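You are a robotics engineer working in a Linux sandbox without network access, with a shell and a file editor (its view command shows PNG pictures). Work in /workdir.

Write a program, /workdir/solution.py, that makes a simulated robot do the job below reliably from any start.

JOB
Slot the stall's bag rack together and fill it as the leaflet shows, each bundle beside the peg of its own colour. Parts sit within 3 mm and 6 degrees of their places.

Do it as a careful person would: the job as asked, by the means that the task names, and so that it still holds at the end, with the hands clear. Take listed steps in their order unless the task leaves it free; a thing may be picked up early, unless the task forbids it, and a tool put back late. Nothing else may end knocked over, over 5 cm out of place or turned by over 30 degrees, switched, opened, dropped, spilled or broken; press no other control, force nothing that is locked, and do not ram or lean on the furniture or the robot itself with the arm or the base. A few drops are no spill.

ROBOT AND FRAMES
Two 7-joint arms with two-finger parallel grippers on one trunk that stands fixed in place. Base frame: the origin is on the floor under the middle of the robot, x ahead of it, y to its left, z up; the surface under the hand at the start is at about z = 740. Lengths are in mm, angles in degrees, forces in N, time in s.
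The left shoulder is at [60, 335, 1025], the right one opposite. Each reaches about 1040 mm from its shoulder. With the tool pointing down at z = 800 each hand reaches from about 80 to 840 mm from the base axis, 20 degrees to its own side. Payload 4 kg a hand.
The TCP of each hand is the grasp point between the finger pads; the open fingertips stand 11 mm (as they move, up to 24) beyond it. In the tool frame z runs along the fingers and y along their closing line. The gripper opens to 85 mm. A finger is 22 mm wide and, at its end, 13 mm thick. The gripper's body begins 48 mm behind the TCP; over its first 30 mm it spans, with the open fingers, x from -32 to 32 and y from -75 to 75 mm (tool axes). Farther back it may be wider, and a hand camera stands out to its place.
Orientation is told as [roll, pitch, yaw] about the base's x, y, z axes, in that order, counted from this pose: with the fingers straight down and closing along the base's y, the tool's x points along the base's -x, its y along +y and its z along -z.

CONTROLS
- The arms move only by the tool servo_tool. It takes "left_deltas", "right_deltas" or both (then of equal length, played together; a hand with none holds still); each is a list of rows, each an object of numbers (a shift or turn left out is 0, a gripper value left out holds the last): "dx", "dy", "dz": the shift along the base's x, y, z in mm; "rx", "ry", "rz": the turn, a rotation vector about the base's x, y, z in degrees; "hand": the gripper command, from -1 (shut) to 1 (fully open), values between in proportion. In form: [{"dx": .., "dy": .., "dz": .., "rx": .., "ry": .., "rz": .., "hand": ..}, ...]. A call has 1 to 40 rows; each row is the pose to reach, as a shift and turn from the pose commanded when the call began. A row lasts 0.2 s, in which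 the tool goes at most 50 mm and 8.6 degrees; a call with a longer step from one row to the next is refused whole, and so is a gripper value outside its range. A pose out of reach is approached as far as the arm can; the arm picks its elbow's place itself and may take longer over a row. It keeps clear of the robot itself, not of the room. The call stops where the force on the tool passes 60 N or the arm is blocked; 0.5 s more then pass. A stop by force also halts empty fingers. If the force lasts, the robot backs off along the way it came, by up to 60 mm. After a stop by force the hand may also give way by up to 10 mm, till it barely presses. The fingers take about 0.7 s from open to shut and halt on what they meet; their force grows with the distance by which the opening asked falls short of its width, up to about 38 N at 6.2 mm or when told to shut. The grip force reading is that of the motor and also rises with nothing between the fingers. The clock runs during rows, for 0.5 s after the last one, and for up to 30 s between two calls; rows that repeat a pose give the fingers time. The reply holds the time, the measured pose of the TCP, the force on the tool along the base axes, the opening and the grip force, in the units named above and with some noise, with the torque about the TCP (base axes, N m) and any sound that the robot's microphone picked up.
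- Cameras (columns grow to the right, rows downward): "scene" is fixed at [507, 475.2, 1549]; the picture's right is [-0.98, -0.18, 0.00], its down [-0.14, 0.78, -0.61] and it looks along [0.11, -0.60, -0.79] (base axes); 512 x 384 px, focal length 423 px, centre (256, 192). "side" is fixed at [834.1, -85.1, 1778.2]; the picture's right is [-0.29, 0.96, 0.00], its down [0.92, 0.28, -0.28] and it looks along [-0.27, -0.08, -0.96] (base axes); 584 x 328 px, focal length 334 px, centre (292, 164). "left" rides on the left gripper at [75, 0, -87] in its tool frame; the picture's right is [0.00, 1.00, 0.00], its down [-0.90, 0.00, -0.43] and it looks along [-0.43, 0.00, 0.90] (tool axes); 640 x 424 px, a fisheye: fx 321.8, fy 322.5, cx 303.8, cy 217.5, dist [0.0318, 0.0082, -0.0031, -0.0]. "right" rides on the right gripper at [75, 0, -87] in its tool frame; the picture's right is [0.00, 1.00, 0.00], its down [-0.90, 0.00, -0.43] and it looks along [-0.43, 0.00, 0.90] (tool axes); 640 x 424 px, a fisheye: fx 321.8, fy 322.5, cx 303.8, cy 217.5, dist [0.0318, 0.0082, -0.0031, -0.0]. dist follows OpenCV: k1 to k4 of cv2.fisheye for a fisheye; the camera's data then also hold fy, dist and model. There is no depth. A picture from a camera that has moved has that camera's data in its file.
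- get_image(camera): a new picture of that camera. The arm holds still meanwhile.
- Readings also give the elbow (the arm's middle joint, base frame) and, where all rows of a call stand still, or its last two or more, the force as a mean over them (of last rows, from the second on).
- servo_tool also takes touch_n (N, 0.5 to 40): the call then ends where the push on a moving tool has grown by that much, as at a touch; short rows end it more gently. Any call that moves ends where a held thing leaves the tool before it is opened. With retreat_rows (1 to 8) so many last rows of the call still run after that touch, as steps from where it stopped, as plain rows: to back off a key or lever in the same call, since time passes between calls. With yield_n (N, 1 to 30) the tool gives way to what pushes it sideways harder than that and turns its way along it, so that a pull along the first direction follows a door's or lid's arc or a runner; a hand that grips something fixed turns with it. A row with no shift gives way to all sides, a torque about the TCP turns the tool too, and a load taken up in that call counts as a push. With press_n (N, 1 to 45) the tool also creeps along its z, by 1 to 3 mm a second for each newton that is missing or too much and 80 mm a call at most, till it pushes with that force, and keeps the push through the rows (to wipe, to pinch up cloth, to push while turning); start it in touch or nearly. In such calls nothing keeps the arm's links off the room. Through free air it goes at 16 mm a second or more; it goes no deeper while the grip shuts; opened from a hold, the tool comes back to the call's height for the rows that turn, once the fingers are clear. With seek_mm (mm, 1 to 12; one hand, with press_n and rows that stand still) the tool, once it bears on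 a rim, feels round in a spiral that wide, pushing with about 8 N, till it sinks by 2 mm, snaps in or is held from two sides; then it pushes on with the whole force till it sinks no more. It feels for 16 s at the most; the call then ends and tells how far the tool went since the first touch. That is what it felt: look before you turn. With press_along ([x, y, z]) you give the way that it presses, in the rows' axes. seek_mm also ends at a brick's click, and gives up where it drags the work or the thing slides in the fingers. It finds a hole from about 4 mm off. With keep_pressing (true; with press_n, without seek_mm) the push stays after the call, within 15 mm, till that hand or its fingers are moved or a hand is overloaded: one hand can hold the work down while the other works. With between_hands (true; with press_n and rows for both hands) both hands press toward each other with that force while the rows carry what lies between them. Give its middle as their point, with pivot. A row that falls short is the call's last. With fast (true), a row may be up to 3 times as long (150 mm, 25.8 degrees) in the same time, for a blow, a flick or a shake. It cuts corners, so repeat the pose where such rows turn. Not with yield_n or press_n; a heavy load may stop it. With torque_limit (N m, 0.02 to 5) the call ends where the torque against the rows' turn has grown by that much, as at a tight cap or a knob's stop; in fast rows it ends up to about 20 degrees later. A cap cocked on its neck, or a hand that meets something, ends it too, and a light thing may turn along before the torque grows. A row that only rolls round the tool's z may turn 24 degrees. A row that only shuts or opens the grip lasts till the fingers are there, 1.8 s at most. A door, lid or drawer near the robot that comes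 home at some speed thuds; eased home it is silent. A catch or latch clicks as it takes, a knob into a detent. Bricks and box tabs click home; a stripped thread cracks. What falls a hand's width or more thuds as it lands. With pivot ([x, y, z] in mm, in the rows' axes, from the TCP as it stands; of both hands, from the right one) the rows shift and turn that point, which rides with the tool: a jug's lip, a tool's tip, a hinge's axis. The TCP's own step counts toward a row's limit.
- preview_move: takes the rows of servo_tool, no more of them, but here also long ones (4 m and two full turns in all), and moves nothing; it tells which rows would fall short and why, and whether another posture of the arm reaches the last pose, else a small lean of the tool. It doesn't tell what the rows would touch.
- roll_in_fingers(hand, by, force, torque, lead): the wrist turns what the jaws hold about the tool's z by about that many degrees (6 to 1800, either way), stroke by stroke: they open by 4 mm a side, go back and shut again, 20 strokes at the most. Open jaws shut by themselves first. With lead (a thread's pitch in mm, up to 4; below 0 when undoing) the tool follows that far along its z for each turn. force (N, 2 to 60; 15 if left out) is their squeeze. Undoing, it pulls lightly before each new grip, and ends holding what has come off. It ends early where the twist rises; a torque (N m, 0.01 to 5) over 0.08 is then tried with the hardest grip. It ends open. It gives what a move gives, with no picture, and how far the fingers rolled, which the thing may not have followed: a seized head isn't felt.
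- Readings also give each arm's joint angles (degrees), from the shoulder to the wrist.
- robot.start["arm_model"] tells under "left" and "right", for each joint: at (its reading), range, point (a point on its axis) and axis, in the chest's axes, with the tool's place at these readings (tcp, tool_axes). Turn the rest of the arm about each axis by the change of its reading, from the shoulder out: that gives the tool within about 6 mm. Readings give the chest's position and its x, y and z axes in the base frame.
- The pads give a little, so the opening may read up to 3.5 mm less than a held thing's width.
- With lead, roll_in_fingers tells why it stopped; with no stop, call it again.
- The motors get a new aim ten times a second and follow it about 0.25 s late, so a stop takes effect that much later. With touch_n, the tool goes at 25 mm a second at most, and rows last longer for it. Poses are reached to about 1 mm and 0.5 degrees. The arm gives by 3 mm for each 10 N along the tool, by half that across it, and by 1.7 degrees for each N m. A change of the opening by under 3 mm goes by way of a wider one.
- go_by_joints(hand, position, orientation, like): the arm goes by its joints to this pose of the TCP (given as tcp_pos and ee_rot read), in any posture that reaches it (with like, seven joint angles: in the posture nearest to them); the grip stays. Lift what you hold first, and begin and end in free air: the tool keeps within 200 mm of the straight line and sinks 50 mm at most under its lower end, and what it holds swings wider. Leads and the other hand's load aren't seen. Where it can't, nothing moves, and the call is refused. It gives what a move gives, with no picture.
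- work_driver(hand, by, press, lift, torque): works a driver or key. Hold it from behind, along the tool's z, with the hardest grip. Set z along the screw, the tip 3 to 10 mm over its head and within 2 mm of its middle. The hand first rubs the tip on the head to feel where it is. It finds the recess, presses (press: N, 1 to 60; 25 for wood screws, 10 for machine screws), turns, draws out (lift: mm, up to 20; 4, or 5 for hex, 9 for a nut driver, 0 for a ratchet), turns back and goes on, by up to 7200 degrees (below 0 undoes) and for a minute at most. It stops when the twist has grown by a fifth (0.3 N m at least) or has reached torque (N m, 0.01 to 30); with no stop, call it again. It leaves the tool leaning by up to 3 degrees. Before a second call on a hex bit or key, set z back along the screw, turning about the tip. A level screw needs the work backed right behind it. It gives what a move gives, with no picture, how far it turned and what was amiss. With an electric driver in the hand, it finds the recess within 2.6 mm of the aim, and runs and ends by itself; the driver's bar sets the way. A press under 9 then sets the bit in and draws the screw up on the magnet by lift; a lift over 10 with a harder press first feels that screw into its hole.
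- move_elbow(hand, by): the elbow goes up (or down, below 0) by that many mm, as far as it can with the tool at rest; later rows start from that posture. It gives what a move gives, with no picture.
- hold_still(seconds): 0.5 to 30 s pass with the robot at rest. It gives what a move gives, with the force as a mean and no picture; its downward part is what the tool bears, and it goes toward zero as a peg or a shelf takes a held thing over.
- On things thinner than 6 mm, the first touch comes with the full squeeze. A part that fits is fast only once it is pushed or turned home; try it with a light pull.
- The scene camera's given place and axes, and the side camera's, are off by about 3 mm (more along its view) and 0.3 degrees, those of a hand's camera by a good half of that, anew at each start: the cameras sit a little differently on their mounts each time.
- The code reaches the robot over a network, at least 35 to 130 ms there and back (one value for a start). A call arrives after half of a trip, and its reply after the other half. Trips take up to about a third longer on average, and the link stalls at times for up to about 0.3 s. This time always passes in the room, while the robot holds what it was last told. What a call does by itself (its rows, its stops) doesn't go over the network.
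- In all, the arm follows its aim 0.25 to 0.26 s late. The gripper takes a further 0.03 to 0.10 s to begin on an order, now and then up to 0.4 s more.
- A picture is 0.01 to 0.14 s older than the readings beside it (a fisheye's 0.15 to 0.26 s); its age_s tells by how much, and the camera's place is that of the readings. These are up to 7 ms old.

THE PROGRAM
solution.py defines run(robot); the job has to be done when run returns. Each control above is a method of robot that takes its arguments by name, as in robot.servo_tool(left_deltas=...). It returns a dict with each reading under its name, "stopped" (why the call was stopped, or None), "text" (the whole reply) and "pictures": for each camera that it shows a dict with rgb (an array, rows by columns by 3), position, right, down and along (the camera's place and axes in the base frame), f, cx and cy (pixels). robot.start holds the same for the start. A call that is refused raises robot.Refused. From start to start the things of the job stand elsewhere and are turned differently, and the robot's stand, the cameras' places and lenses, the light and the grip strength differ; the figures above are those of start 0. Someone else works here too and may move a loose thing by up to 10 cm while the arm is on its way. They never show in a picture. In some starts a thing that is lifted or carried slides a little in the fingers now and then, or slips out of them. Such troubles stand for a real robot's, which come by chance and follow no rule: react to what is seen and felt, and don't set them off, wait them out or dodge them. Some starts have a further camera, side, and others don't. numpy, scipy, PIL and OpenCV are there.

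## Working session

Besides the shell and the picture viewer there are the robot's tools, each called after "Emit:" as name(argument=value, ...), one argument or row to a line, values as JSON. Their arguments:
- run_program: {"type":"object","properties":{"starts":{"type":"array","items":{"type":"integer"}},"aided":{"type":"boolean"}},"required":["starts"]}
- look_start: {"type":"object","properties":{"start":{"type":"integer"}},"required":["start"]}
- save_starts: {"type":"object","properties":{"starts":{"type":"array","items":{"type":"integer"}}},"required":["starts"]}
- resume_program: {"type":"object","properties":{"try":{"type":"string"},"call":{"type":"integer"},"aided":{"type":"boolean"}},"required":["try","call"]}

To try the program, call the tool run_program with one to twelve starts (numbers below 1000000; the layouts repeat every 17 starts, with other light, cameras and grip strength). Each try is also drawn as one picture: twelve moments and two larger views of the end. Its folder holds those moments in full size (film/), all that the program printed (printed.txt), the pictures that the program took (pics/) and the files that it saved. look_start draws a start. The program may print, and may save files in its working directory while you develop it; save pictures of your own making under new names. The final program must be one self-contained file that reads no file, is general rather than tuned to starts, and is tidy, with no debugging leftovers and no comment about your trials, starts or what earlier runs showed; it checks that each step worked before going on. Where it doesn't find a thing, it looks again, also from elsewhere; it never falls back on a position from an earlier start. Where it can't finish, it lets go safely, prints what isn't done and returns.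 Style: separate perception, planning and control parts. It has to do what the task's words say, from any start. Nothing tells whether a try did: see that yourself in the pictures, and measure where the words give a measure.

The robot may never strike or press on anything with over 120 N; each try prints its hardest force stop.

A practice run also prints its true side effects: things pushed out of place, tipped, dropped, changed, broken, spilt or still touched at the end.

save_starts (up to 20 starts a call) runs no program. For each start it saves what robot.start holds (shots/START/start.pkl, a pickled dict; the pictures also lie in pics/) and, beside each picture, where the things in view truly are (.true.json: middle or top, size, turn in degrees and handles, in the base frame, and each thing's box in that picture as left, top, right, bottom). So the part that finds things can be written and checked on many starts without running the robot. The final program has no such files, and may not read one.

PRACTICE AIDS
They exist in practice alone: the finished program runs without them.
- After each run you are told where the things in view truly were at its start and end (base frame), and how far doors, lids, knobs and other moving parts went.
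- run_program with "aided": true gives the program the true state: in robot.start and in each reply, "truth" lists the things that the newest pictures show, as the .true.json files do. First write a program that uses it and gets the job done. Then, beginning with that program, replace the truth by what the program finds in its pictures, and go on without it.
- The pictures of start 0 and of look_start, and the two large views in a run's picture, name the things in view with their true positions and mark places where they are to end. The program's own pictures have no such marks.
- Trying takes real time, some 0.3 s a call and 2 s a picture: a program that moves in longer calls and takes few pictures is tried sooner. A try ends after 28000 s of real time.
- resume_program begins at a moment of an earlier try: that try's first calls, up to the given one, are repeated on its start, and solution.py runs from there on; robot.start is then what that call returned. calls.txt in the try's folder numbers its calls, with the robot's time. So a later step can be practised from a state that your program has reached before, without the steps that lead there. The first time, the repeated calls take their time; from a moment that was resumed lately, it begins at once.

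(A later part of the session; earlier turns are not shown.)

```bash
cd /workdir; ls; ls dev; wc -l src/*.py
```

```text
dev
pics
runs
shots
solution.py
src
start0
tt.py
v
arm_model0.txt
b1.py
b2.py
ba.py
ba2.py
ba3.py
build.py
d.sh
d1.py
d2.py
dbg.py
drop.py
e1.py
e2.py
e3.py
e4.py
e5.py
e6.py
e7.py
e8.py
ed.py
f1.py
f2.py
f3.py
f4.py
fake.py
fall0.pkl
fall1.pkl
fall10.pkl
fall11.pkl
fall12.pkl
fall13.pkl
fall15.pkl
fall16.pkl
fall2.pkl
fall3.pkl
fall4.pkl
fall5.pkl
fall6.pkl
fall7.pkl
fall8.pkl
fall9.pkl
fl.py
g1.py
g2.py
g3.py
g4.py
g5.py
g6.py
g7.py
jb.py
k1.py
k10.py
k11.py
k12.py
k13.py
k2.py
k3.py
k4.py
k5.py
k6.py
k7.py
k8.py
k9.py
keep
lay0.pkl
lay1.pkl
lay10.pkl
lay11.pkl
lay12.pkl
lay13.pkl
lay14.pkl
lay15.pkl
lay16.pkl
lay2.pkl
lay3.pkl
lay4.pkl
lay5.pkl
lay6.pkl
lay7.pkl
lay8.pkl
lay9.pkl
lib0.py
mkev.py
mkset.py
moved.py
n.py
nr.py
nr2.py
nr3.py
nr4.py
o1.py
o2.py
o3.py
o4.py
o5.py
o6.py
p1.py
pg.py
plan1.py
plan2.py
plan3.py
q0.py
q1.py
q2.py
q3.py
q4.py
q5.py
r1.py
r2.py
r3.py
r4.py
r5.py
r6.py
rp.py
run_survey.py
s2.py
s3.py
sc.py
slides.py
sm1.py
sol.py
sol_010.py
src_bak1
src_bak2
src_bak3
src_bak4
sv.py
t1.py
t2.py
t3.py
t4.py
t9.py
v1.py
vw.py
w1.py
w2.py
w3.py
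w4.py
w5.py
wrap.py
x1.py
x2.py
x3.py
    18 src/00_head.py
   155 src/10_geom.py
   200 src/20_shapes.py
   218 src/30_vision.py
   292 src/35_find.py
   162 src/37_fallen.py
   159 src/40_scene.py
   223 src/45_observe.py
   107 src/50_reach.py
   644 src/55_plan.py
   143 src/60_control.py
   449 src/70_job.py
  2770 total
```

```bash
cd /workdir; cat src/70_job.py
```

```text
# ======================================================================================================
# The job
# ======================================================================================================

class Job:
    HOVERS = (50.0, 16.0)             # how far above its first possible contact a held part is looked at
    LEFT_STOPS = ((-80, 250, 90), (100, 250, 90), (60, 230, 180), (0, 300, 270))
    RIGHT_STOPS = ((0, -60, 90), (-130, -350, 90), (0, -350, 90), (130, -350, 90), (120, -300, 180), (100, -230, 270),
                   (-80, -230, 270))
    LAST_STOPS = ((-30, -130, 270), (30, -60, 180), (-30, 40, 90))
    MOST_STEPS, MOST_TROUBLES = 80, 7

    def __init__(self, robot):
        self.robot = robot
        self.hands = self.left, self.right = Hand(robot, 'left'), Hand(robot, 'right')
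        self.left.other, self.right.other = self.right, self.left
        self.scene = Scene()
        self.observer = Observer(self.scene)
        self.planner = Planner(self.scene, [self.left.arm, self.right.arm])
        self.surveys = 0

    def hand_of(self, arm):
        return self.left if arm is self.left.arm else self.right

    # ---- getting about

    def way(self, hand, goal, opening=None):
        """The legs of a clear way to a pose, direct or round by the hand's own side; None if there is none."""
        arm, other = hand.arm, hand.other
        room = hand.body(opening), self.scene.obstacles(), other.boxes() + other.load().at(other.pose)
        goal = arm.pulled_in(goal)
        if legs := route(arm, hand.pose, goal, *room, hand.spin):
            return legs
        back = route(arm, arm.parked(), goal, *room, None)
        out = back and route(arm, hand.pose, arm.parked(), *room, hand.spin)
        return out and out + back

    def park(self, hand):
        """Send a hand aside; it goes by its joints if it finds no plain way, or if it is empty and its shoulder wound up."""
        legs = self.way(hand, hand.arm.parked())
        if not (legs and hand.follow(legs)) or (hand.wound_up and not hand.part):
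            hand.rise(max(TABLE + 290 - hand.pose[2, 3], 0))
            hand.swing_to(hand.arm.parked())

    def travel(self, hand, goal, opening=None):
        """Take a hand to a pose by a clear way, sending the other hand aside if need be."""
        if hand.wound_up and not hand.part:
            self.park(hand)
        other, legs = hand.other, self.way(hand, goal, opening)
        crossing = hand.arm.sign * (goal[1, 3] - other.pose[1, 3]) < 0
        if legs is None or crossing and not other.part:
            self.park(other)
            legs = self.way(hand, goal, opening)
        if legs is None and not self.way(hand, hand.arm.parked()):
            self.park(hand)
            legs = self.way(hand, goal, opening)
        if legs is None:
            raise Setback(f'no clear way for the {hand.side} hand')
        arrived = hand.follow(legs, opening)
        self.check_grip(hand)
        if not arrived:
            raise Setback(f'the {hand.side} hand fell short')

    def check_grip(self, hand):
        if hand.part and not hand.holds(hand.span):
            part, hand.part = hand.part, None
            self.scene.lose(part, hand.pose @ hand.grip)
            print('LOST', part, 'width', hand.width, 'at', place_of(hand.pose).round())  # DBG
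            raise Lost(f'the {part} slipped out')

    # ---- looking

    def fixed_shots(self, pictures):
        arms = self.left.boxes() + self.right.boxes()
        return [Shot(picture, arms) for name, picture in pictures.items() if name not in ('left', 'right')]

    def tour(self, hand, centre, stops):
        """Pictures from above, at stops given as x and y from a centre, and yaw; a blocked stop is left out."""
        shots = []
        for x, y, yaw in stops:
            goal = level(centre[0] + x, centre[1] + y, TABLE + 250 + 130 * bool(hand.part), yaw) @ DOWN
            while hand.arm.margin(goal) < 10 and goal[0, 3] > 400:
                goal = shift(-10) @ goal
            with contextlib.suppress(Setback):
                self.travel(hand, goal, None if hand.part else 85.0)
                shots.append(hand.look())
        return shots

    def first_look(self):
        """Locate the hands' cameras on their mounts; returns the pictures of the start."""
        pictures = self.robot.start['pictures']
        for hand in self.hands:
            mount = camera_mount(pictures[hand.side], hand.pose)
            hand.mount = hand.mount if mount is None else mount
        shots = [hand.shot_of(pictures[hand.side]) for hand in self.hands] + self.fixed_shots(pictures)
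        self.observer.find_rack(shots)
        return shots

    def survey(self, others):
        """Look over the whole table, each time from slightly other places, and find anew all that is not seated."""
        scene, observer = self.scene, self.observer
        for hand in self.hands:
            if hand.pose[2, 3] < TABLE + 220:
                hand.rise(TABLE + 240 - hand.pose[2, 3])
        centre = place_of(scene.middle()) + apply(turn(Z, 137 * self.surveys), 30 * X) * bool(self.surveys)
        shots = self.tour(self.left, centre, self.LEFT_STOPS) + self.tour(self.right, centre, self.RIGHT_STOPS)
        self.surveys += 1
        if not observer.find_rack(shots):
            raise Lost('the base is not to be seen')
        observer.recheck(shots)
        observer.find_missing(shots)
        print('missing', [str(part) for part in scene.parts if not part.place], list(scene.frames))  # DBG
        for part in scene.parts:
            if not part.place and not part.held:
                self.search(part, shots)
        scene.table = table_map([*shots, *others], scene.boxes())

    def inspect(self):
        """Look over the finished rack; tells whether all that can work loose still sits as it should."""
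        shots = self.observer.tie(self.tour(self.right, place_of(self.scene.middle()), self.LAST_STOPS))
        for part in self.scene.parts:
            if part.shape not in (SIDE, WALL):
                self.observer.check_place(part, part.seat, shots, 0.6)
        return not self.scene.due()

    def search(self, part, shots):
        """Look from all round for a part that the survey has not found standing."""
        observer = self.observer
        shots = observer.tie(shots)
        guess = observer.locate_fallen(part, shots)
        for pose in (guess and guess.pose, part.last):
            if pose is not None and not part.place:
                closer = observer.tie(self.circle(place_of(pose)))
                observer.find_fallen(part, shots, closer)
        print('FOUND', part, part.place and (place_of(self.scene.pose(part.place)).round(), self.scene.pose(part.place)[2, :3].round(2), part.place.frame, part.place.awry, round(part.place.depth)))  # DBG

    def circle(self, spot):
        """Pictures of a place on the table from all round."""
        shots = []
        hands = [hand for hand in self.hands if not hand.part]
        for eyes in np.split(eyes_round(np.r_[spot[:2], TABLE + 50], 330, (30,)), 6):
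            for hand, pose in self.planner.lookouts([(hand, hand.arm, hand.pose) for hand in hands], eyes, spot)[:4]:
                try:
                    self.travel(hand, pose, 85.0)
                except Setback:
                    continue
                shots.append(hand.look())
                break
        return shots

    def watch(self, hand):
        """Bring the other hand to where it sees the part that this one holds; tells whether there is such a place."""
        watcher = hand.other
        if watcher.wound_up:
            self.park(watcher)
        posts = self.planner.watchposts(watcher.arm, watcher.pose, hand.part, hand.pose @ hand.grip, hand.pose, hand.boxes())
        for post in posts[:6]:
            if distance(post, watcher.pose) < 0.01 and watcher.width > 80:
                return True
            if legs := self.way(watcher, post, 85.0):
                return watcher.follow(legs, 85.0)
        return False

    def look_at(self, hand, target, watched):
        """Pictures of a place from the working hand and the watching one, tied to the place's fixture."""
        shots = [hand.look()] + ([hand.other.look()] if watched else [])
        if target.frame == 'table':
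            return shots
        tied = self.observer.register(target.frame, shots, hand.load().at(hand.pose).grown(1.0))
        if not tied:
            raise Lost(f'the {target.frame} is not where it was')
        return tied

    # ---- one move

    def reach_for(self, hand, move, way_out):
        """Bring the open fingers round a part, looking at it on the way; returns the part's pose as gripped."""
        scene, part = self.scene, move.part
        planned = scene.pose(part.place)
        tool = scene.frames[part.place.frame] @ move.pick.local @ move.grasp
        height = max(45.0, TABLE + BUNDLE.size[2] + 40 - tool[2, 3]) if move.target else APPROACH
        self.travel(hand, shift(*height * way_out) @ tool, move.pick.opening)
        for above in (35.0, 0.0) if height > 75 else (0.0,):
            if not self.observer.confirm(part, [hand.look()]):
                scene.lose(part)
                raise Lost(f'the {part} is not where it was')
            goal = scene.pose(part.place) @ inv(planned) @ tool
            if distance(goal, tool) > 6 or length(untwist(inv(tool) @ goal)[3:]) > 12:
                raise Setback(f'the {part} has moved')
            hand.glide(shift(*(place_of(hand.pose - goal) @ way_out - 3) * way_out) @ goal)
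            stop = shift(*above * way_out) @ goal
            if move.target:
                clear = hand.feel(stop, 5.0) or distance(hand.pose, stop) < 3
            else:
                clear = self.sound(hand, stop, finger_reach(move.width) - finger_reach(move.pick.opening))
            if not clear:
                self.planner.blocked.append(goal)
                hand.feel(shift(*40 * way_out) @ hand.pose, 15.0)
                raise Lost(f'the fingers met something on their way to the {part}')
        return goal @ inv(move.grasp)

    def sound(self, hand, goal, growth):
        """Go to a pose where the fingertips, which grow longer as they shut, will just clear what the part lies on."""
        if hand.feel(goal @ shift(z=-6), 4.0):
            hand.advance(growth + 9, 3.0, 2.0)
        print('   sounded', untwist(inv(goal) @ hand.pose).round(1), round(growth, 1))  # DBG
        hand.advance(-growth - 0.5)
        return distance(hand.pose, goal) < 4

    def pick(self, hand, move):
        """Grip a part and lift it clear."""
        part = move.part
        way_out = Z if move.target else -(self.scene.frames[part.place.frame] @ move.pick.local @ move.grasp)[:3, 2]
        gripped, depth = self.reach_for(hand, move, way_out), part.place.depth
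        hand.shut()
        print('   width', hand.width)  # DBG
        fits = hand.holds(move.width, 3.0 if move.target or part.shape is PEG else 10.0)
        if fits or part.shape is PEG and hand.width > 5:
            hand.take(part, move.grasp, move.width if fits else 2 * PEG.STEM_RADIUS, gripped)
            free = hand.rise(depth + 10, 20.0) or (not move.target and hand.advance(-30.0, 20.0))
            if free and not move.target:
                hand.rise(90.0)
            self.check_grip(hand)
            if free:
                return None if fits else self.lay_down(hand)
            hand.part = None
            self.scene.lose(part, gripped)
        hand.open(move.pick.opening)
        hand.feel(shift(*50 * way_out) @ hand.pose, 15.0)
        raise Lost(f'the {part} could not be lifted')

    def examine(self, hand):
        """See how a part is held that was not gripped in the usual way, or that may have shifted since."""
        watched = self.watch(hand)
        if not watched:
            x, y, z = place_of(self.scene.middle()) + 330 * Z - place_of(hand.pose)
            self.travel(hand, shift(min(x, 0), y + 60 * hand.arm.sign, z) @ hand.pose)
            watched = self.watch(hand)
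        shots = [hand.look()] + ([hand.other.look()] if watched else [])
        hand.grip = self.observer.examine(hand.part, hand.pose, hand.grip, shots)

    def take_over(self, hand, move):
        """Take a part from the other hand in mid-air."""
        giver, part = hand.other, move.part
        turned = inv(giver.grip) @ inv(move.offer) @ move.pick.local
        ready = move.pick.local @ move.grasp @ shift(z=-MEETING_APPROACH)
        self.travel(giver, move.offer)
        self.travel(hand, ready, move.pick.opening)
        self.travel(giver, move.offer)
        if distance(hand.pose, ready) > 15:
            raise Setback('the hands found no way to meet')
        grip = self.observer.in_hand(part, giver.pose, giver.grip, [giver.look(), hand.look()])
        giver.grip = giver.grip if grip is None else grip
        gripped = giver.pose @ giver.grip @ turned
        goal = gripped @ move.grasp
        if hand.glide(goal @ shift(z=-50)) and hand.feel(goal, 4.0):
            hand.shut()
        print('   taken', hand.width, untwist(inv(goal) @ hand.pose).round(1), hand.reading('wrist_force'))  # DBG
        if not hand.holds(move.width, 3.0):
            hand.open(move.pick.opening)
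            hand.glide(goal @ shift(z=-MEETING_APPROACH))
            self.check_grip(giver)
            raise Setback(f'the {part} could not be handed over')
        giver.open(giver.width + 14)
        giver.part = None
        hand.take(part, move.grasp, move.width, gripped)
        giver.advance(-APPROACH)
        giver.glide(giver.pose @ shift(z=APPROACH - MEETING_APPROACH))
        self.check_grip(hand)

    def sight(self, hand, target, option, watched):
        """Measure the held part and its place; returns the tool's pose with the part in it, and whether it was seen."""
        shots = self.look_at(hand, target, watched)
        grip = self.observer.in_hand(hand.part, hand.pose, hand.grip, shots)
        hand.grip = hand.grip if grip is None else grip
        return self.scene.frames[target.frame] @ option.local @ inv(hand.grip), grip is not None

    def align(self, hand, target, option, height, watched):
        """Bring the held part to a height over its place, by sight; returns the tool's pose with the part in it."""
        goal = self.scene.frames[target.frame] @ option.local @ inv(hand.grip)
        for _ in range(3):
            hand.feel(shift(z=height) @ goal, 8.0)
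            self.check_grip(hand)
            before, (goal, _) = goal, self.sight(hand, target, option, watched)
            change = untwist(inv(before) @ goal)
            print('   change', change.round(1))  # DBG
            if length(change[:3]) < 4 and length(change[3:]) < 1.5:
                break
        return goal

    def lower(self, hand, goal, target, option):
        """Lower the held part to a tool pose, feeling for the way in where it bears early; tells whether it got there."""
        def short():
            return hand.pose[2, 3] - goal[2, 3]

        hand.feel(shift(z=max(target.depth, option.drop) + 6) @ goal, 6.0)
        if option.drop:
            return hand.feel(shift(z=option.drop) @ goal, 5.0, 3.0)
        hand.feel(shift(z=-12) @ goal, 5.0, 3.0)
        for _ in range(2):
            self.check_grip(hand)
            before = short()
            print('   short', round(short(), 1), (place_of(hand.pose) - place_of(goal)).round(1))  # DBG
            if before < 2.5 or not target.depth or (hand.part.shape is PEG and not target.snug):
                break
            hand.seek(3.0)
            print('   sought', round(short(), 1), (place_of(hand.pose) - place_of(goal)).round(1))  # DBG
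            if short() > before - 2:
                break
        return short() < 6.5

    def put(self, hand, target, option):
        """Set the held part into a place, let go of it and check where it rests."""
        scene, part = self.scene, hand.part
        high, low = max(target.depth, option.drop) + np.array(self.HOVERS)
        self.travel(hand, shift(z=high) @ scene.frames[target.frame] @ option.local @ inv(hand.grip))
        watched = self.watch(hand)
        for attempt in range(4):
            if attempt != 1:
                self.align(hand, target, option, high, watched)
            goal = self.align(hand, target, option, low, watched)
            if self.lower(hand, goal, target, option):
                goal, seen = self.sight(hand, target, option, watched)
                error = untwist(inv(shift(z=option.drop) @ goal @ hand.grip) @ hand.pose @ hand.grip)
                print('   home', seen, error.round(1))  # DBG
                if not target.depth or (length(error[:2]) < 5 and abs(error[2]) < 6.5 and length(error[3:]) < 5):
                    break
            hand.rise(low - (hand.pose[2, 3] - goal[2, 3]), 25.0)
            self.check_grip(hand)
        else:
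            raise Setback(f'the {part} does not go in')
        if part.shape in (SIDE, WALL, POST, SIGN) or target.snug:
            hand.feel(shift(z=-15) @ hand.pose, 9.0, 2.5)
        hand.open(option.opening)
        place = Place(target.frame, option.local, target.depth)
        hand.part, part.held, part.place = None, False, place
        hand.rise(45.0)
        if not self.observer.check_place(part, place, self.look_at(hand, target, watched)):
            scene.lose(part)
            raise Lost(f'the {part} is not where it was put')
        if part.place is not place and target.frame != 'table':
            raise Setback(f'the {part} does not sit right')

    def lay_down(self, hand):
        """Lay a held part that can go nowhere else on the bare table, however it hangs."""
        part, goal = hand.part, self.planner.last_resort(hand.arm, hand.load(), hand.width)
        self.travel(hand, shift(z=25) @ goal)
        hand.feel(shift(z=-15) @ goal, 4.0)
        hand.open(min(hand.width + 20, 85))
        hand.part = None
        self.scene.lose(part, hand.pose @ hand.grip)
        hand.rise(80.0)
        raise Lost(f'the {part} had to be laid down')

    def shove(self, hand, move):
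        """Slide a fallen part along with the shut fingers."""
        scene, part = self.scene, move.part
        planned = scene.pose(part.place)
        self.travel(hand, planned @ move.grasp @ shift(z=-APPROACH), 0.0)
        self.observer.confirm(part, [hand.look()])
        start = shift(*place_of(scene.pose(part.place) - planned)) @ planned @ move.grasp
        hand.glide(start @ shift(z=3 - APPROACH))
        scene.lose(part)
        if self.sound(hand, start, 1.0) or move.drag:
            if move.drag:
                hand.glide(shift(z=-6) @ hand.pose)
                print('   pressing', hand.reading('wrist_force'))  # DBG
            hand.feel(shift(*move.slide) @ hand.pose, 8.0)
            part.last = shift(*place_of(hand.pose - start)[:2]) @ part.last
            print('   shoved', place_of(hand.pose - start).round(), move.slide.round(), move.drag, hand.reading('wrist_force'))  # DBG
            hand.feel(shift(*-8 * unit(move.slide) * (not move.drag) + 8 * Z * move.drag) @ hand.pose, 8.0)
        hand.advance(-APPROACH)
        raise Lost(f'the {part} had to be slid along')

    def make(self, move):
        hand = self.hand_of(move.arm)
        print('MOVE', move.part, hand.side, 'pick' * bool(move.pick), 'offer' * (move.offer is not None), move.target and (move.target.frame, place_of(move.target.local).round().tolist(), move.put.drop), 'pad', apply(move.grasp, 14 * Z).round(), move.grasp[:3, 2].round(1), round(move.cost), 't', self.left.readings['t'])  # DBG
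        try:
            if move.slide is not None:
                self.shove(hand, move)
            elif move.offer is not None:
                self.take_over(hand, move)
            elif move.pick:
                self.pick(hand, move)
            if move.target:
                self.put(hand, move.target, move.put)
        except Setback:
            self.planner.failed(move)
            raise

    # ---- the steps

    def step(self, troubles):
        """Make one move: on with a part that is held, or else the next that the leaflet asks for."""
        for hand in self.hands:
            if hand.part:
                move = None
                if len(troubles) < 4:
                    self.examine(hand)
                    self.check_grip(hand)
                    regrip = bool(troubles) and not isinstance(troubles[-1], Lost)
                    move = self.planner.onward(hand.part, hand.arm, inv(hand.grip), max(hand.span, hand.width), regrip)
                return self.make(move) if move else self.lay_down(hand)
        move = self.planner.next_move()
        if move is None:
            raise Lost(f'no way was found to bring the {self.scene.due()[0]} into the rack')
        return self.make(move)

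    def debug_hook(self):  # DBG
        pass  # DBG

    def work(self):
        """Go through the leaflet's steps, one move at a time; troubles are the setbacks since the last good move."""
        troubles = []
        for _ in range(self.MOST_STEPS):
            try:
                if not self.surveys or troubles and isinstance(troubles[-1], Lost):
                    self.survey([] if self.surveys else self.first_look())
                    self.debug_hook()  # DBG
                if not self.scene.due() and self.inspect():
                    return
                self.step(troubles)
                troubles = []
            except (Setback, self.robot.Refused) as setback:
                troubles.append(setback)
                print('Setback:', setback)
                if len(troubles) > self.MOST_TROUBLES:
                    return

    def finish(self):
        """Let go of anything still held, take the hands clear, and tell how the job stands."""
        for hand in self.hands:
            with contextlib.suppress(Setback, self.robot.Refused):
                if hand.part:
                    self.lay_down(hand)
            with contextlib.suppress(Setback, self.robot.Refused):
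                self.park(hand)
        left = [str(part) for part in self.scene.parts if not part.seat]
        print(f'Not done; not in the rack: {", ".join(left)}.' if left else 'Done: the rack is built and filled.')


def run(robot):
    job = Job(robot)
    try:
        job.work()
    finally:
        job.finish()
```

```bash
cd /workdir; sed -n 1,330p src/55_plan.py
```

```text
def route(arm, start, goal, body, obstacles, other_arm, spin):
    """A way up, across and down that keeps the body (boxes in the tool frame) clear, as three legs."""
    ends = np.array([start, goal])
    clear_ends, apart = body.gaps(ends, obstacles), min(40.0, arm.gaps(ends[:1], body, other_arm)[0] - 5)
    reach, strain = length(body.corners()[:, :2]).max(), min(0.0, arm.margin(start, strict=False) - 1)
    best, best_slack = None, -4.0
    for height in np.arange(min(start[2, 3], goal[2, 3]), 1140, 15.0):
        a, b = (shift(z=max(height - end[2, 3], 0)) @ end for end in ends)
        across = arm.between(a, b, np.linspace(0, 1, 41), spin)
        legs = [arm.pulled_in(leg) for leg in (line(start, a, 8), across, line(b, goal, 8))]
        path = np.concatenate(legs)
        needed = np.full(len(path), 24.0)
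        for end, clear in zip(ends, clear_ends):
            strayed = length(place_of(path - end)[:, :2]) + reach * length(path[:, :3, 0] - end[:3, 0])
            needed = np.minimum(needed, clear - 1 + 0.4 * strayed)
        slack = (body.gaps(path, obstacles) - needed).min()
        if (slack > best_slack and arm.margin(path[8:-8], strict=False).min() > strain
                and arm.gaps(path, body, other_arm).min() > apart):
            best, best_slack = legs, slack
            if slack >= 0:
                break
    return best


def eyes_round(target, away, slopes):
    """Points on rings above a target, at some angles from the vertical."""
    return np.array([apply(level(*target, azimuth) @ turn(Y, slope), away * Z)
                     for slope in slopes for azimuth in range(0, 360, 20)])


def poses_seeing(eye, target):
    """Tool poses that put the hand's camera at an eye point, with the target in view and clear of the fingers."""
    toward = swing(-Z, target - eye)
    turns = (Rotation.from_rotvec(np.repeat([[0.0], [0.35], [0.7], [1.0]], 18, 0) * toward, degrees=True)
             * Rotation.from_rotvec(np.tile(np.arange(0, 360, 20), 4)[:, None] * Z, degrees=True))
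    poses = np.tile(np.eye(4), (len(turns), 1, 1))
    poses[:, :3, :3] = turns.as_matrix() @ DOWN[:3, :3]
    poses[:, :3, 3] = eye - poses[:, :3, :3] @ place_of(CAMERA_MOUNT)
    return poses[in_view(poses, target)]


def in_view(tools, target):
    cameras = tools @ CAMERA_MOUNT
    right, down, along = np.einsum('ni,nij->jn', target - place_of(cameras), cameras[:, :3, :3])
    return (abs(right) < 0.5 * along) & (down > -0.42 * along) & (down < 0.03 * along)


def insight(shape, pose, eye, blockers, freedoms):
    """How firmly the edges that an eye sees pin down some of a thing's six freedoms (an information matrix)."""
    lines = shape.edges(apply(inv(pose), eye))
    lines = lines[~blockers.hide(eye, apply(pose, lines[:, :3]))]
    sight = lines[:, :3] - apply(inv(pose), eye)
    normals = np.cross(unit(sight), lines[:, 3:]) * (300 / length(sight))[:, None]
    rows = np.c_[normals, np.cross(lines[:, :3], normals) / shape.size.max() * 2][:, freedoms]
    return rows.T @ rows


# ======================================================================================================
# Planning: grasps and moves
# ======================================================================================================

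def pinch(x, z, tilt=0.0, yaw=0.0, skew=0.0):
    """The tool's axes at a point of a part; with no turns it comes from above and closes along the part's y."""
    return shift(x, 0, z) @ turn(Z, yaw) @ turn(X, skew) @ turn(Y, tilt) @ DOWN


def usual(grasp):
    """Whether a grasp is from above, square and near the middle, as it takes to press a part home."""
    x, _, z = apply(grasp, PAD_DEPTH * Z)
    return grasp[2, 2] < -0.55 and abs(grasp[2, 1]) < 0.07 and abs(x) < 50 and z > 0


class Grasps:
    """Ways to hold a kind of part at one width, as tool poses in its frame, and the turns that leave it the same.

    Each choice is a pinch, how far the fingertips go beyond it, and a cost.
    """

    def __init__(self, width, openings, play, choices, turns=(0, 180), rescue=False):
        self.width, self.openings, self.play, self.rescue = width, openings, play, rescue
        self.poses = np.array([pose @ shift(z=bite - finger_reach(width)) for pose, bite, _ in choices])
        self.costs = np.array([cost for _, _, cost in choices], float)
        self.symmetries = np.array([turn(Z, degrees) for degrees in turns])

    def only(self, pose, width):
        """The one grasp by which a part is held."""
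        held = copy.copy(self)
        held.poses, held.costs, held.width = pose[None], np.zeros(1), width
        return held


def plate_grasps(shape, offsets):
    """Grasps on the top edge, best near the first offset, where the camera also sees the plate's end."""
    thickness, top = shape.size[1], shape.size[2] / 2
    return Grasps(thickness, (22.0, 30.0), 10.0,
                  [(pinch(x, top - depth, tilt), 12, 0.04 * abs(x - offsets[0]) + abs(tilt - 2) / 12 + (24 - depth) / 3)
                   for x in offsets for depth in (24, 14, 12, 9, 6) for tilt in (0, -10, 10, -20, 20, -30, 30, -40, 40, 50)])


GRASPS = {
    SIDE: plate_grasps(SIDE, (-24, 0, 24)),
    WALL: plate_grasps(WALL, (-22, 0, 22)),
    SIGN: plate_grasps(SIGN, (-20, 0, 20, 40)),
    POST: Grasps(16.0, (28.0, 36.0), 10.0,
                 [(pinch(0, z, tilt, yaw), 12, 0.07 * abs(tilt) + (z - 44) / 3)
                  for z in (44, 54) for yaw in (0, 90) for tilt in range(-40, 51, 10)]),
    BUNDLE: Grasps(34.0, (41.0, 46.0, 54.0, 68.0), 6.0,
                   [(pinch(x, 57.5 - depth, tilt), 6, 0.06 * abs(x) + 0.08 * abs(tilt) + 0.75 * (28 - depth))
                    for x in (0, -20, 20, -40, 40) for tilt in (0, -12, 12, -24, 24, 36) for depth in (16, 22, 28)]),
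    PEG: Grasps(19.0, (26.0, 32.0), 7.0,
                [(pinch(side * x, z, side * tilt), bite, cost) for side in (1, -1) for x, z, tilt, bite, cost in (
                    (0, 4, 0, 10, 0), (0, 4, 6, 10, 0), (0, 4, 10, 9, 0.2), (0, 3, 15, 8, 0.5), (4.5, 4, 0, 10, 0.7),
                    (4.5, 4, 5, 10, 0.7), (5.5, 5, -2.5, 9, 1.5), (0, 1, 30, 4, 2), (0, -0.4, 45, 1, 3),
                    (0, 2.4, 60, 3.5, 3), (0, 3, 75, 5.5, 2), (0, 0, 90, 8, 1), (0, 5, 90, 8, 2), (0, -5, 90, 8, 2),
                    (0, -3, 105, 5.5, 2), (0, -2.4, 120, 3.5, 3), (0, 0.4, 135, 1, 3))], range(0, 360, 15))}


def all_round(width, openings, choices):
    """Grasps on a box, repeated on its opposite sides."""
    flips = [np.eye(4), *(turn(axis, 180) for axis in (X, Y, Z))]
    choices = [(flip @ pose, bite, cost) for flip in flips for pose, bite, cost in choices]
    return Grasps(width, openings, 10.0, choices, (0,), rescue=True)


def edge_grasps(shape, openings, depths, skews=(0,)):
    """Grasps across a flat thing's thickness, anywhere round its edge."""
    end, _, top = shape.size / 2
    spots = [(x, top, 0) for x in np.linspace(14 - end, end - 14, 9)] + [(end, z, 90) for z in (14 - top, 0, top - 14)]
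    return all_round(shape.size[1], openings, [
        (shift(x, 0, z) @ turn(Y, side) @ pinch(0, 10 - depth, tilt, skew=skew), 10,
         0.03 * abs(x) + 0.05 * abs(tilt) + 0.3 * abs(skew) + 0.4 * (depths[0] - depth))
        for x, z, side in spots for depth in depths for tilt in (0, -25, 25, -50, 50) for skew in skews
        if not skew or (abs(x) < 40 and abs(tilt) < 30)])


def face_grasps(shape):
    """Grasps across a plate's height, for one that lies on its face; the shallow ones keep the fingers off the table."""
    _, thickness, height = shape.size
    return all_round(height, (height + 9, 84.0), [
        (turn(X, 90) @ pinch(x, thickness / 2, tilt, skew=skew),
         thickness + beyond - 11 * np.sin(np.radians(abs(tilt))) + height / 2 * np.sin(np.radians(abs(skew))),
         4 + 0.03 * abs(x) + 0.25 * abs(tilt) + 0.4 * abs(skew) - 0.5 * beyond)
        for x in (-88, -76, -38, -20, 20, 38, 76, 88) for beyond in (-1, 7)
        for tilt, skew in ((0, 0), (-12, 0), (12, 0), (-24, 0), (24, 0), (0, -12), (0, 12))])


def post_grasps():
    """Grasps anywhere along a post; the shallow ones keep the fingers off the table that it lies on."""
    tilts = (0, 25, 45, 68, 90)
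    bites = [(tilt, 0, 12) for tilt in tilts] + [(90, roll, 3) for roll in (-25, -12, 12, 25)]
    bites += [(tilt, 0, (7 - 11 * np.cos(np.radians(tilt))) / np.sin(np.radians(tilt))) for tilt in tilts[2:]]
    return all_round(16.0, (26.0, 36.0), [
        (pinch(0, z, side * tilt, yaw + roll), bite, 0.02 * abs(z - 30) + 0.3 * (12 - bite) + 0.2 * abs(roll))
        for tilt, roll, bite in bites for side in (1, -1) for z in (66, 58, 44, 30, 10) for yaw in (0, 90)])


def peg_grasps(width, openings, choices):
    """Grasps on a peg from any side, each given by its height along the peg, its tilt, its bite and its cost."""
    return Grasps(width, openings, 7.0, [(pinch(0, z, side * tilt), bite, cost) for z, tilt, bite, cost in choices
                                         for side in (1, -1)], range(0, 360, 15), rescue=True)


def by_stem(part, grasp):
    return part.shape is PEG and apply(grasp, PAD_DEPTH * Z)[2] < -PEG.HALF


def snatches(peg, rack):
    """Grasps from above on a peg at a pose, with the fingers turned any way; as they shut they turn it to suit them."""
    axis, choices = peg[:3, 2], {}
    stances = [(0, 0, aside) for aside in np.arange(-9, 10, 1.5)] + [
        (*lean, aside) for lean in ((-15, 0), (15, 0), (-30, 0), (30, 0), (0, -15), (0, 15)) for aside in (0, -5, 5)]
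    for yaw, (tilt, skew, aside), bite in itertools.product(yaw_of(rack) + np.arange(0, 360, 15), stances, (7, 2)):
        tool = shift(*place_of(peg)) @ turn(Z, yaw) @ pinch(aside, 0, tilt, skew=skew)
        along = tool[:3, 1] @ axis
        across = np.sqrt(max(1 - along ** 2, 0))
        ends = np.outer((1, -1), (PEG.HALF * abs(along) + PEG.RADIUS * across, PEG.STEM_RADIUS * across)) + (0, PEG.TIP * along)
        cost = np.ptp(ends) / 5 + (abs(tilt) + 2 * abs(skew)) / 15 + abs(aside) / 3 + (7 - bite) / 2
        choices.setdefault(4 * round(np.ptp(ends) / 4) + 8.0, []).append(
            (inv(peg) @ tool @ shift(y=(ends.max() + ends.min()) / 2), bite, cost))
    return [Grasps(0.0, (opening,), 10.0, some, (0,), rescue=True) for opening, some in choices.items()]


def nudges(shape, pose, way, others, drag):
    """Clear poses of the shut fingers just behind a part that is to go some way, or just above it to drag it."""
    body, hand = shape.boxes.at(pose), gripper_boxes(0, APPROACH)
    tips, toward = gripper_boxes(0).near(20 * Z, 5), -Z if drag else way
    leans = np.array([turn(lean) @ turn(Z, yaw) @ DOWN @ shift(z=-finger_reach(0)) for yaw in range(0, 360, 90)
                      for lean in (0 * X, -15 * X, 15 * X, -30 * X, 30 * X, -20 * Y, 15 * Y)])
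    offsets = ((0, 6), (0, -6, 6), (2, 5)) if drag else ((-20, -14, -4), (0, -7, 7, -14, 14), (-8, -4, -1, 2, 5))
    spots = []
    for aim in apply(pose, np.outer((0, -0.38, 0.38), shape.size * (shape.size == shape.size.max()))):
        if shape is not PEG and length(np.cross(aim - place_of(pose), toward)) > 45 or not spots:
            touch = aim - 300 * toward * (1 - body.entries(aim - 300 * toward, aim[None])[0])
            spots += [level(*touch, np.degrees(np.arctan2(way[1], way[0]))) @ shift(*by) for by in itertools.product(*offsets)]
    starts = (np.array(spots)[:, None] @ leans).reshape(-1, 4, 4)
    starts = starts[tips.gaps(shift(*(7 if drag else RUN_UP) * toward) @ starts, body, 0.0) < -min(shape.size.min() / 2, 3.5)]
    for boxes in (tips, hand):
        starts = starts[boxes.gaps(starts, body + others, 2.0) > 1]
    return starts[::len(starts) // 120 + 1]


# Grasps for parts that have fallen, or that the usual ones do not reach.
RESCUES = {shape: [edge_grasps(shape, (16.0, 24.0), (22, 13)), face_grasps(shape)] for shape in (SIDE, WALL, SIGN)}
RESCUES |= {BUNDLE: [edge_grasps(BUNDLE, (41.0, 46.0, 54.0, 68.0), (28, 18), (0, -12, 12, -21, 21))],
            POST: [post_grasps()]}
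STEM_GRASPS = peg_grasps(8.0, (18.0, 26.0), ((-24, 90, 8, 0), (-27, 75, 7, 3), (-25, 105, 7, 1), (-25, 120, 6, 1),
                                             (-23, 150, 5, 1), (-22, 180, 8, 0), (-22, 180, 5, 2)))
RESCUES[PEG] = [STEM_GRASPS, peg_grasps(19.0, (26.0, 32.0), ((5, 90, 8, 0), (1, 90, 8, 1), (10, 90, 8, 2), (4, 75, 5.5, 1),
                                                            (3, 60, 3.5, 2), (3, 105, 5.5, 2), (4, 30, 5, 2), (4, 0, 9, 0)))]

# Poses in mid-air, above the rack, among which one is sought where both hands can hold a part.
MEETINGS = (np.array([level(x, 0, TABLE + z, yaw) @ turn(X, lean) for x in (440, 520, 600) for z in (260, 320)
                      for yaw in (0, -25, 25, -50, 50) for lean in (0, -25, 25)])[:, None]
            @ np.array([turn(Y, roll) for roll in range(0, 360, 15)])).reshape(-1, 4, 4)
APPROACH, MEETING_APPROACH, RUN_UP = 70.0, 130.0, 14.0


def clearance_cost(gaps):
    return np.where(gaps > 0, 10 / np.maximum(gaps, 1.5) - 1 + 12 * np.maximum(1.5 - gaps, 0), np.inf)


@dataclass
class Option:
    """One end of a move: the part's pose as gripped (in the frame of its place), the opening and any drop."""
    local: np.ndarray
    opening: float
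    drop: float


@dataclass
class Move:
    """A part's way to its next place; with no pick it is held already, with no target it is only taken up."""
    part: Part
    arm: Arm
    grasp: np.ndarray
    width: float
    cost: float
    pick: Option = None
    target: Place = None
    put: Option = None
    offer: np.ndarray = None          # the other hand's pose, if the part is taken from it
    slide: np.ndarray = None          # the fingers' way, if the part is not gripped but slid along
    drag: bool = False                # they then press on its top, and do not push from behind


def cheapest(moves):
    return min((move for move in moves if np.isfinite(move.cost)), key=lambda move: move.cost, default=None)


def cost_of(chain):
    return sum(move.cost + 12 for move in chain) if chain else np.inf


class Planner:
    """Chooses hands, grasps and stops on the way for the scene as it is known."""
    MOST_TRIES = 12

    def __init__(self, scene, arms):
        self.scene, self.arms = scene, arms
        self.failures = {(part, arm): [] for part in scene.parts for arm in arms}
        self.blocked = []             # tool poses on the way to which the hand has met something

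    def failed(self, move):
        self.failures[move.part, move.arm].append(move)

    def tries(self, part):
        return sum(len(self.failures[part, arm]) for arm in self.arms)

    def wear(self, part, arm, poses):
        """A cost for grasps near those that have failed, so that the next try is made another way."""
        changes = [poses - move.grasp for move in self.failures[part, arm]]
        return sum(4 * np.exp(-(length(place_of(change)) / 25) ** 2 - (length(change[:, :3, 2]) / 0.4) ** 2)
                   for change in changes)

    def variants(self, part, place, picking):
        """The part's poses in the grip at a place, with their costs and drops.

        The closing fingers can tip a plate within its slot, and a bundle can be let go a little above its seat, where
        the fingers have no room to go down with it.
        """
        shape, local = part.shape, place.local
        if picking and place.frame == 'stand':
            pivot = shift(z=7 - shape.size[2] / 2)
            foot = level(*place_of(local @ pivot), yaw_of(local))
            return [(foot @ turn(X, lean) @ inv(pivot), abs(lean), 0.0) for lean in (0, -2.5, 2.5, -4.5, 4.5)]
        drops = np.arange(9.0, 40.0, 3.0) if shape is BUNDLE and place.depth and not picking else []
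        return [(local, 0.0, 0.0)] + [(local, 1 + 0.5 * drop, drop) for drop in drops]

    def options(self, part, place, arm, picking, ignored=(), grasps=None):
        """For each of some grasps, the cost of its best use at a place (or infinity), and that use."""
        grasps, frame = grasps or GRASPS[part.shape], self.scene.frames[place.frame]
        rescue = grasps.rescue
        variants = [(pose @ turned, cost, drop) for turned in grasps.symmetries
                    for pose, cost, drop in ([(place.local, 0.0, 0.0)] if rescue else self.variants(part, place, picking))]
        tools = np.array([shift(z=drop) @ frame @ local for local, _, drop in variants])[:, None] @ grasps.poses
        margins = np.minimum(arm.margin(tools), arm.margin(shift(z=place.depth + 12) @ tools))
        if rescue:
            margins = np.minimum(margins, arm.margin(tools @ shift(z=-APPROACH)))
        margins[arm.margin(arm.pulled_in(shift(z=place.depth + 60) @ tools), strict=False) < 0] = 0
        costs = (np.array([cost for _, cost, _ in variants])[:, None] + 0.08 * np.maximum(45 - margins, 0)
                 + 0.03 * np.maximum(angle(tools[..., :3, 2], -Z) - 45, 0) + 0.01 * np.maximum(-arm.sign * tools[..., 1, 3], 0))
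        flattest = 0.1 if rescue else -0.94 if place.snug and not picking else -0.3
        costs[(margins < 1) | (tools[..., 2, 2] > flattest)] = np.inf
        for pose in self.blocked if rescue else ():
            costs[(length(place_of(tools - pose)) < 15) & (length((tools - pose)[..., :3, 2]) < 0.2)
                  & (abs(tools[..., :3, 1] @ pose[:3, 1]) > 0.95)] = np.inf
        others = self.scene.obstacles([part, *ignored]).near(place_of(self.scene.pose(place)), 420)
        live = np.isfinite(costs)
        costs[live] += clearance_cost(gripper_boxes(grasps.width).gaps(tools[live], others, 10.0))
        live = np.isfinite(costs)
        itself = part.shape.boxes.at(self.scene.pose(place)) if picking and part.shape is not PEG else Boxes()
        widths = np.array(grasps.openings if picking else [grasps.width + grasps.play])
        gaps = np.array([np.minimum(gripper_boxes(width, APPROACH * rescue).gaps(tools[live], others + itself, 10.0),
                                    (width - grasps.width) / 2 if picking else 10.0) for width in widths])
        openings = np.zeros(costs.shape)
        openings[live] = widths[gaps.argmax(0)]
        costs[live] += clearance_cost(gaps.max(0))
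        best = costs.argmin(0)
        return costs.min(0), [Option(variants[v][0], openings[v, g], variants[v][2]) for g, v in enumerate(best)]

    def moves(self, part, stops, ignored=()):
        """The cheapest chain of moves that takes a part to one of the last stops, by way of the earlier ones.

        The stops are given as lists of places; the search takes in one more list at a time, from the last.
        """
        grasps = GRASPS[part.shape]

        @cache
```

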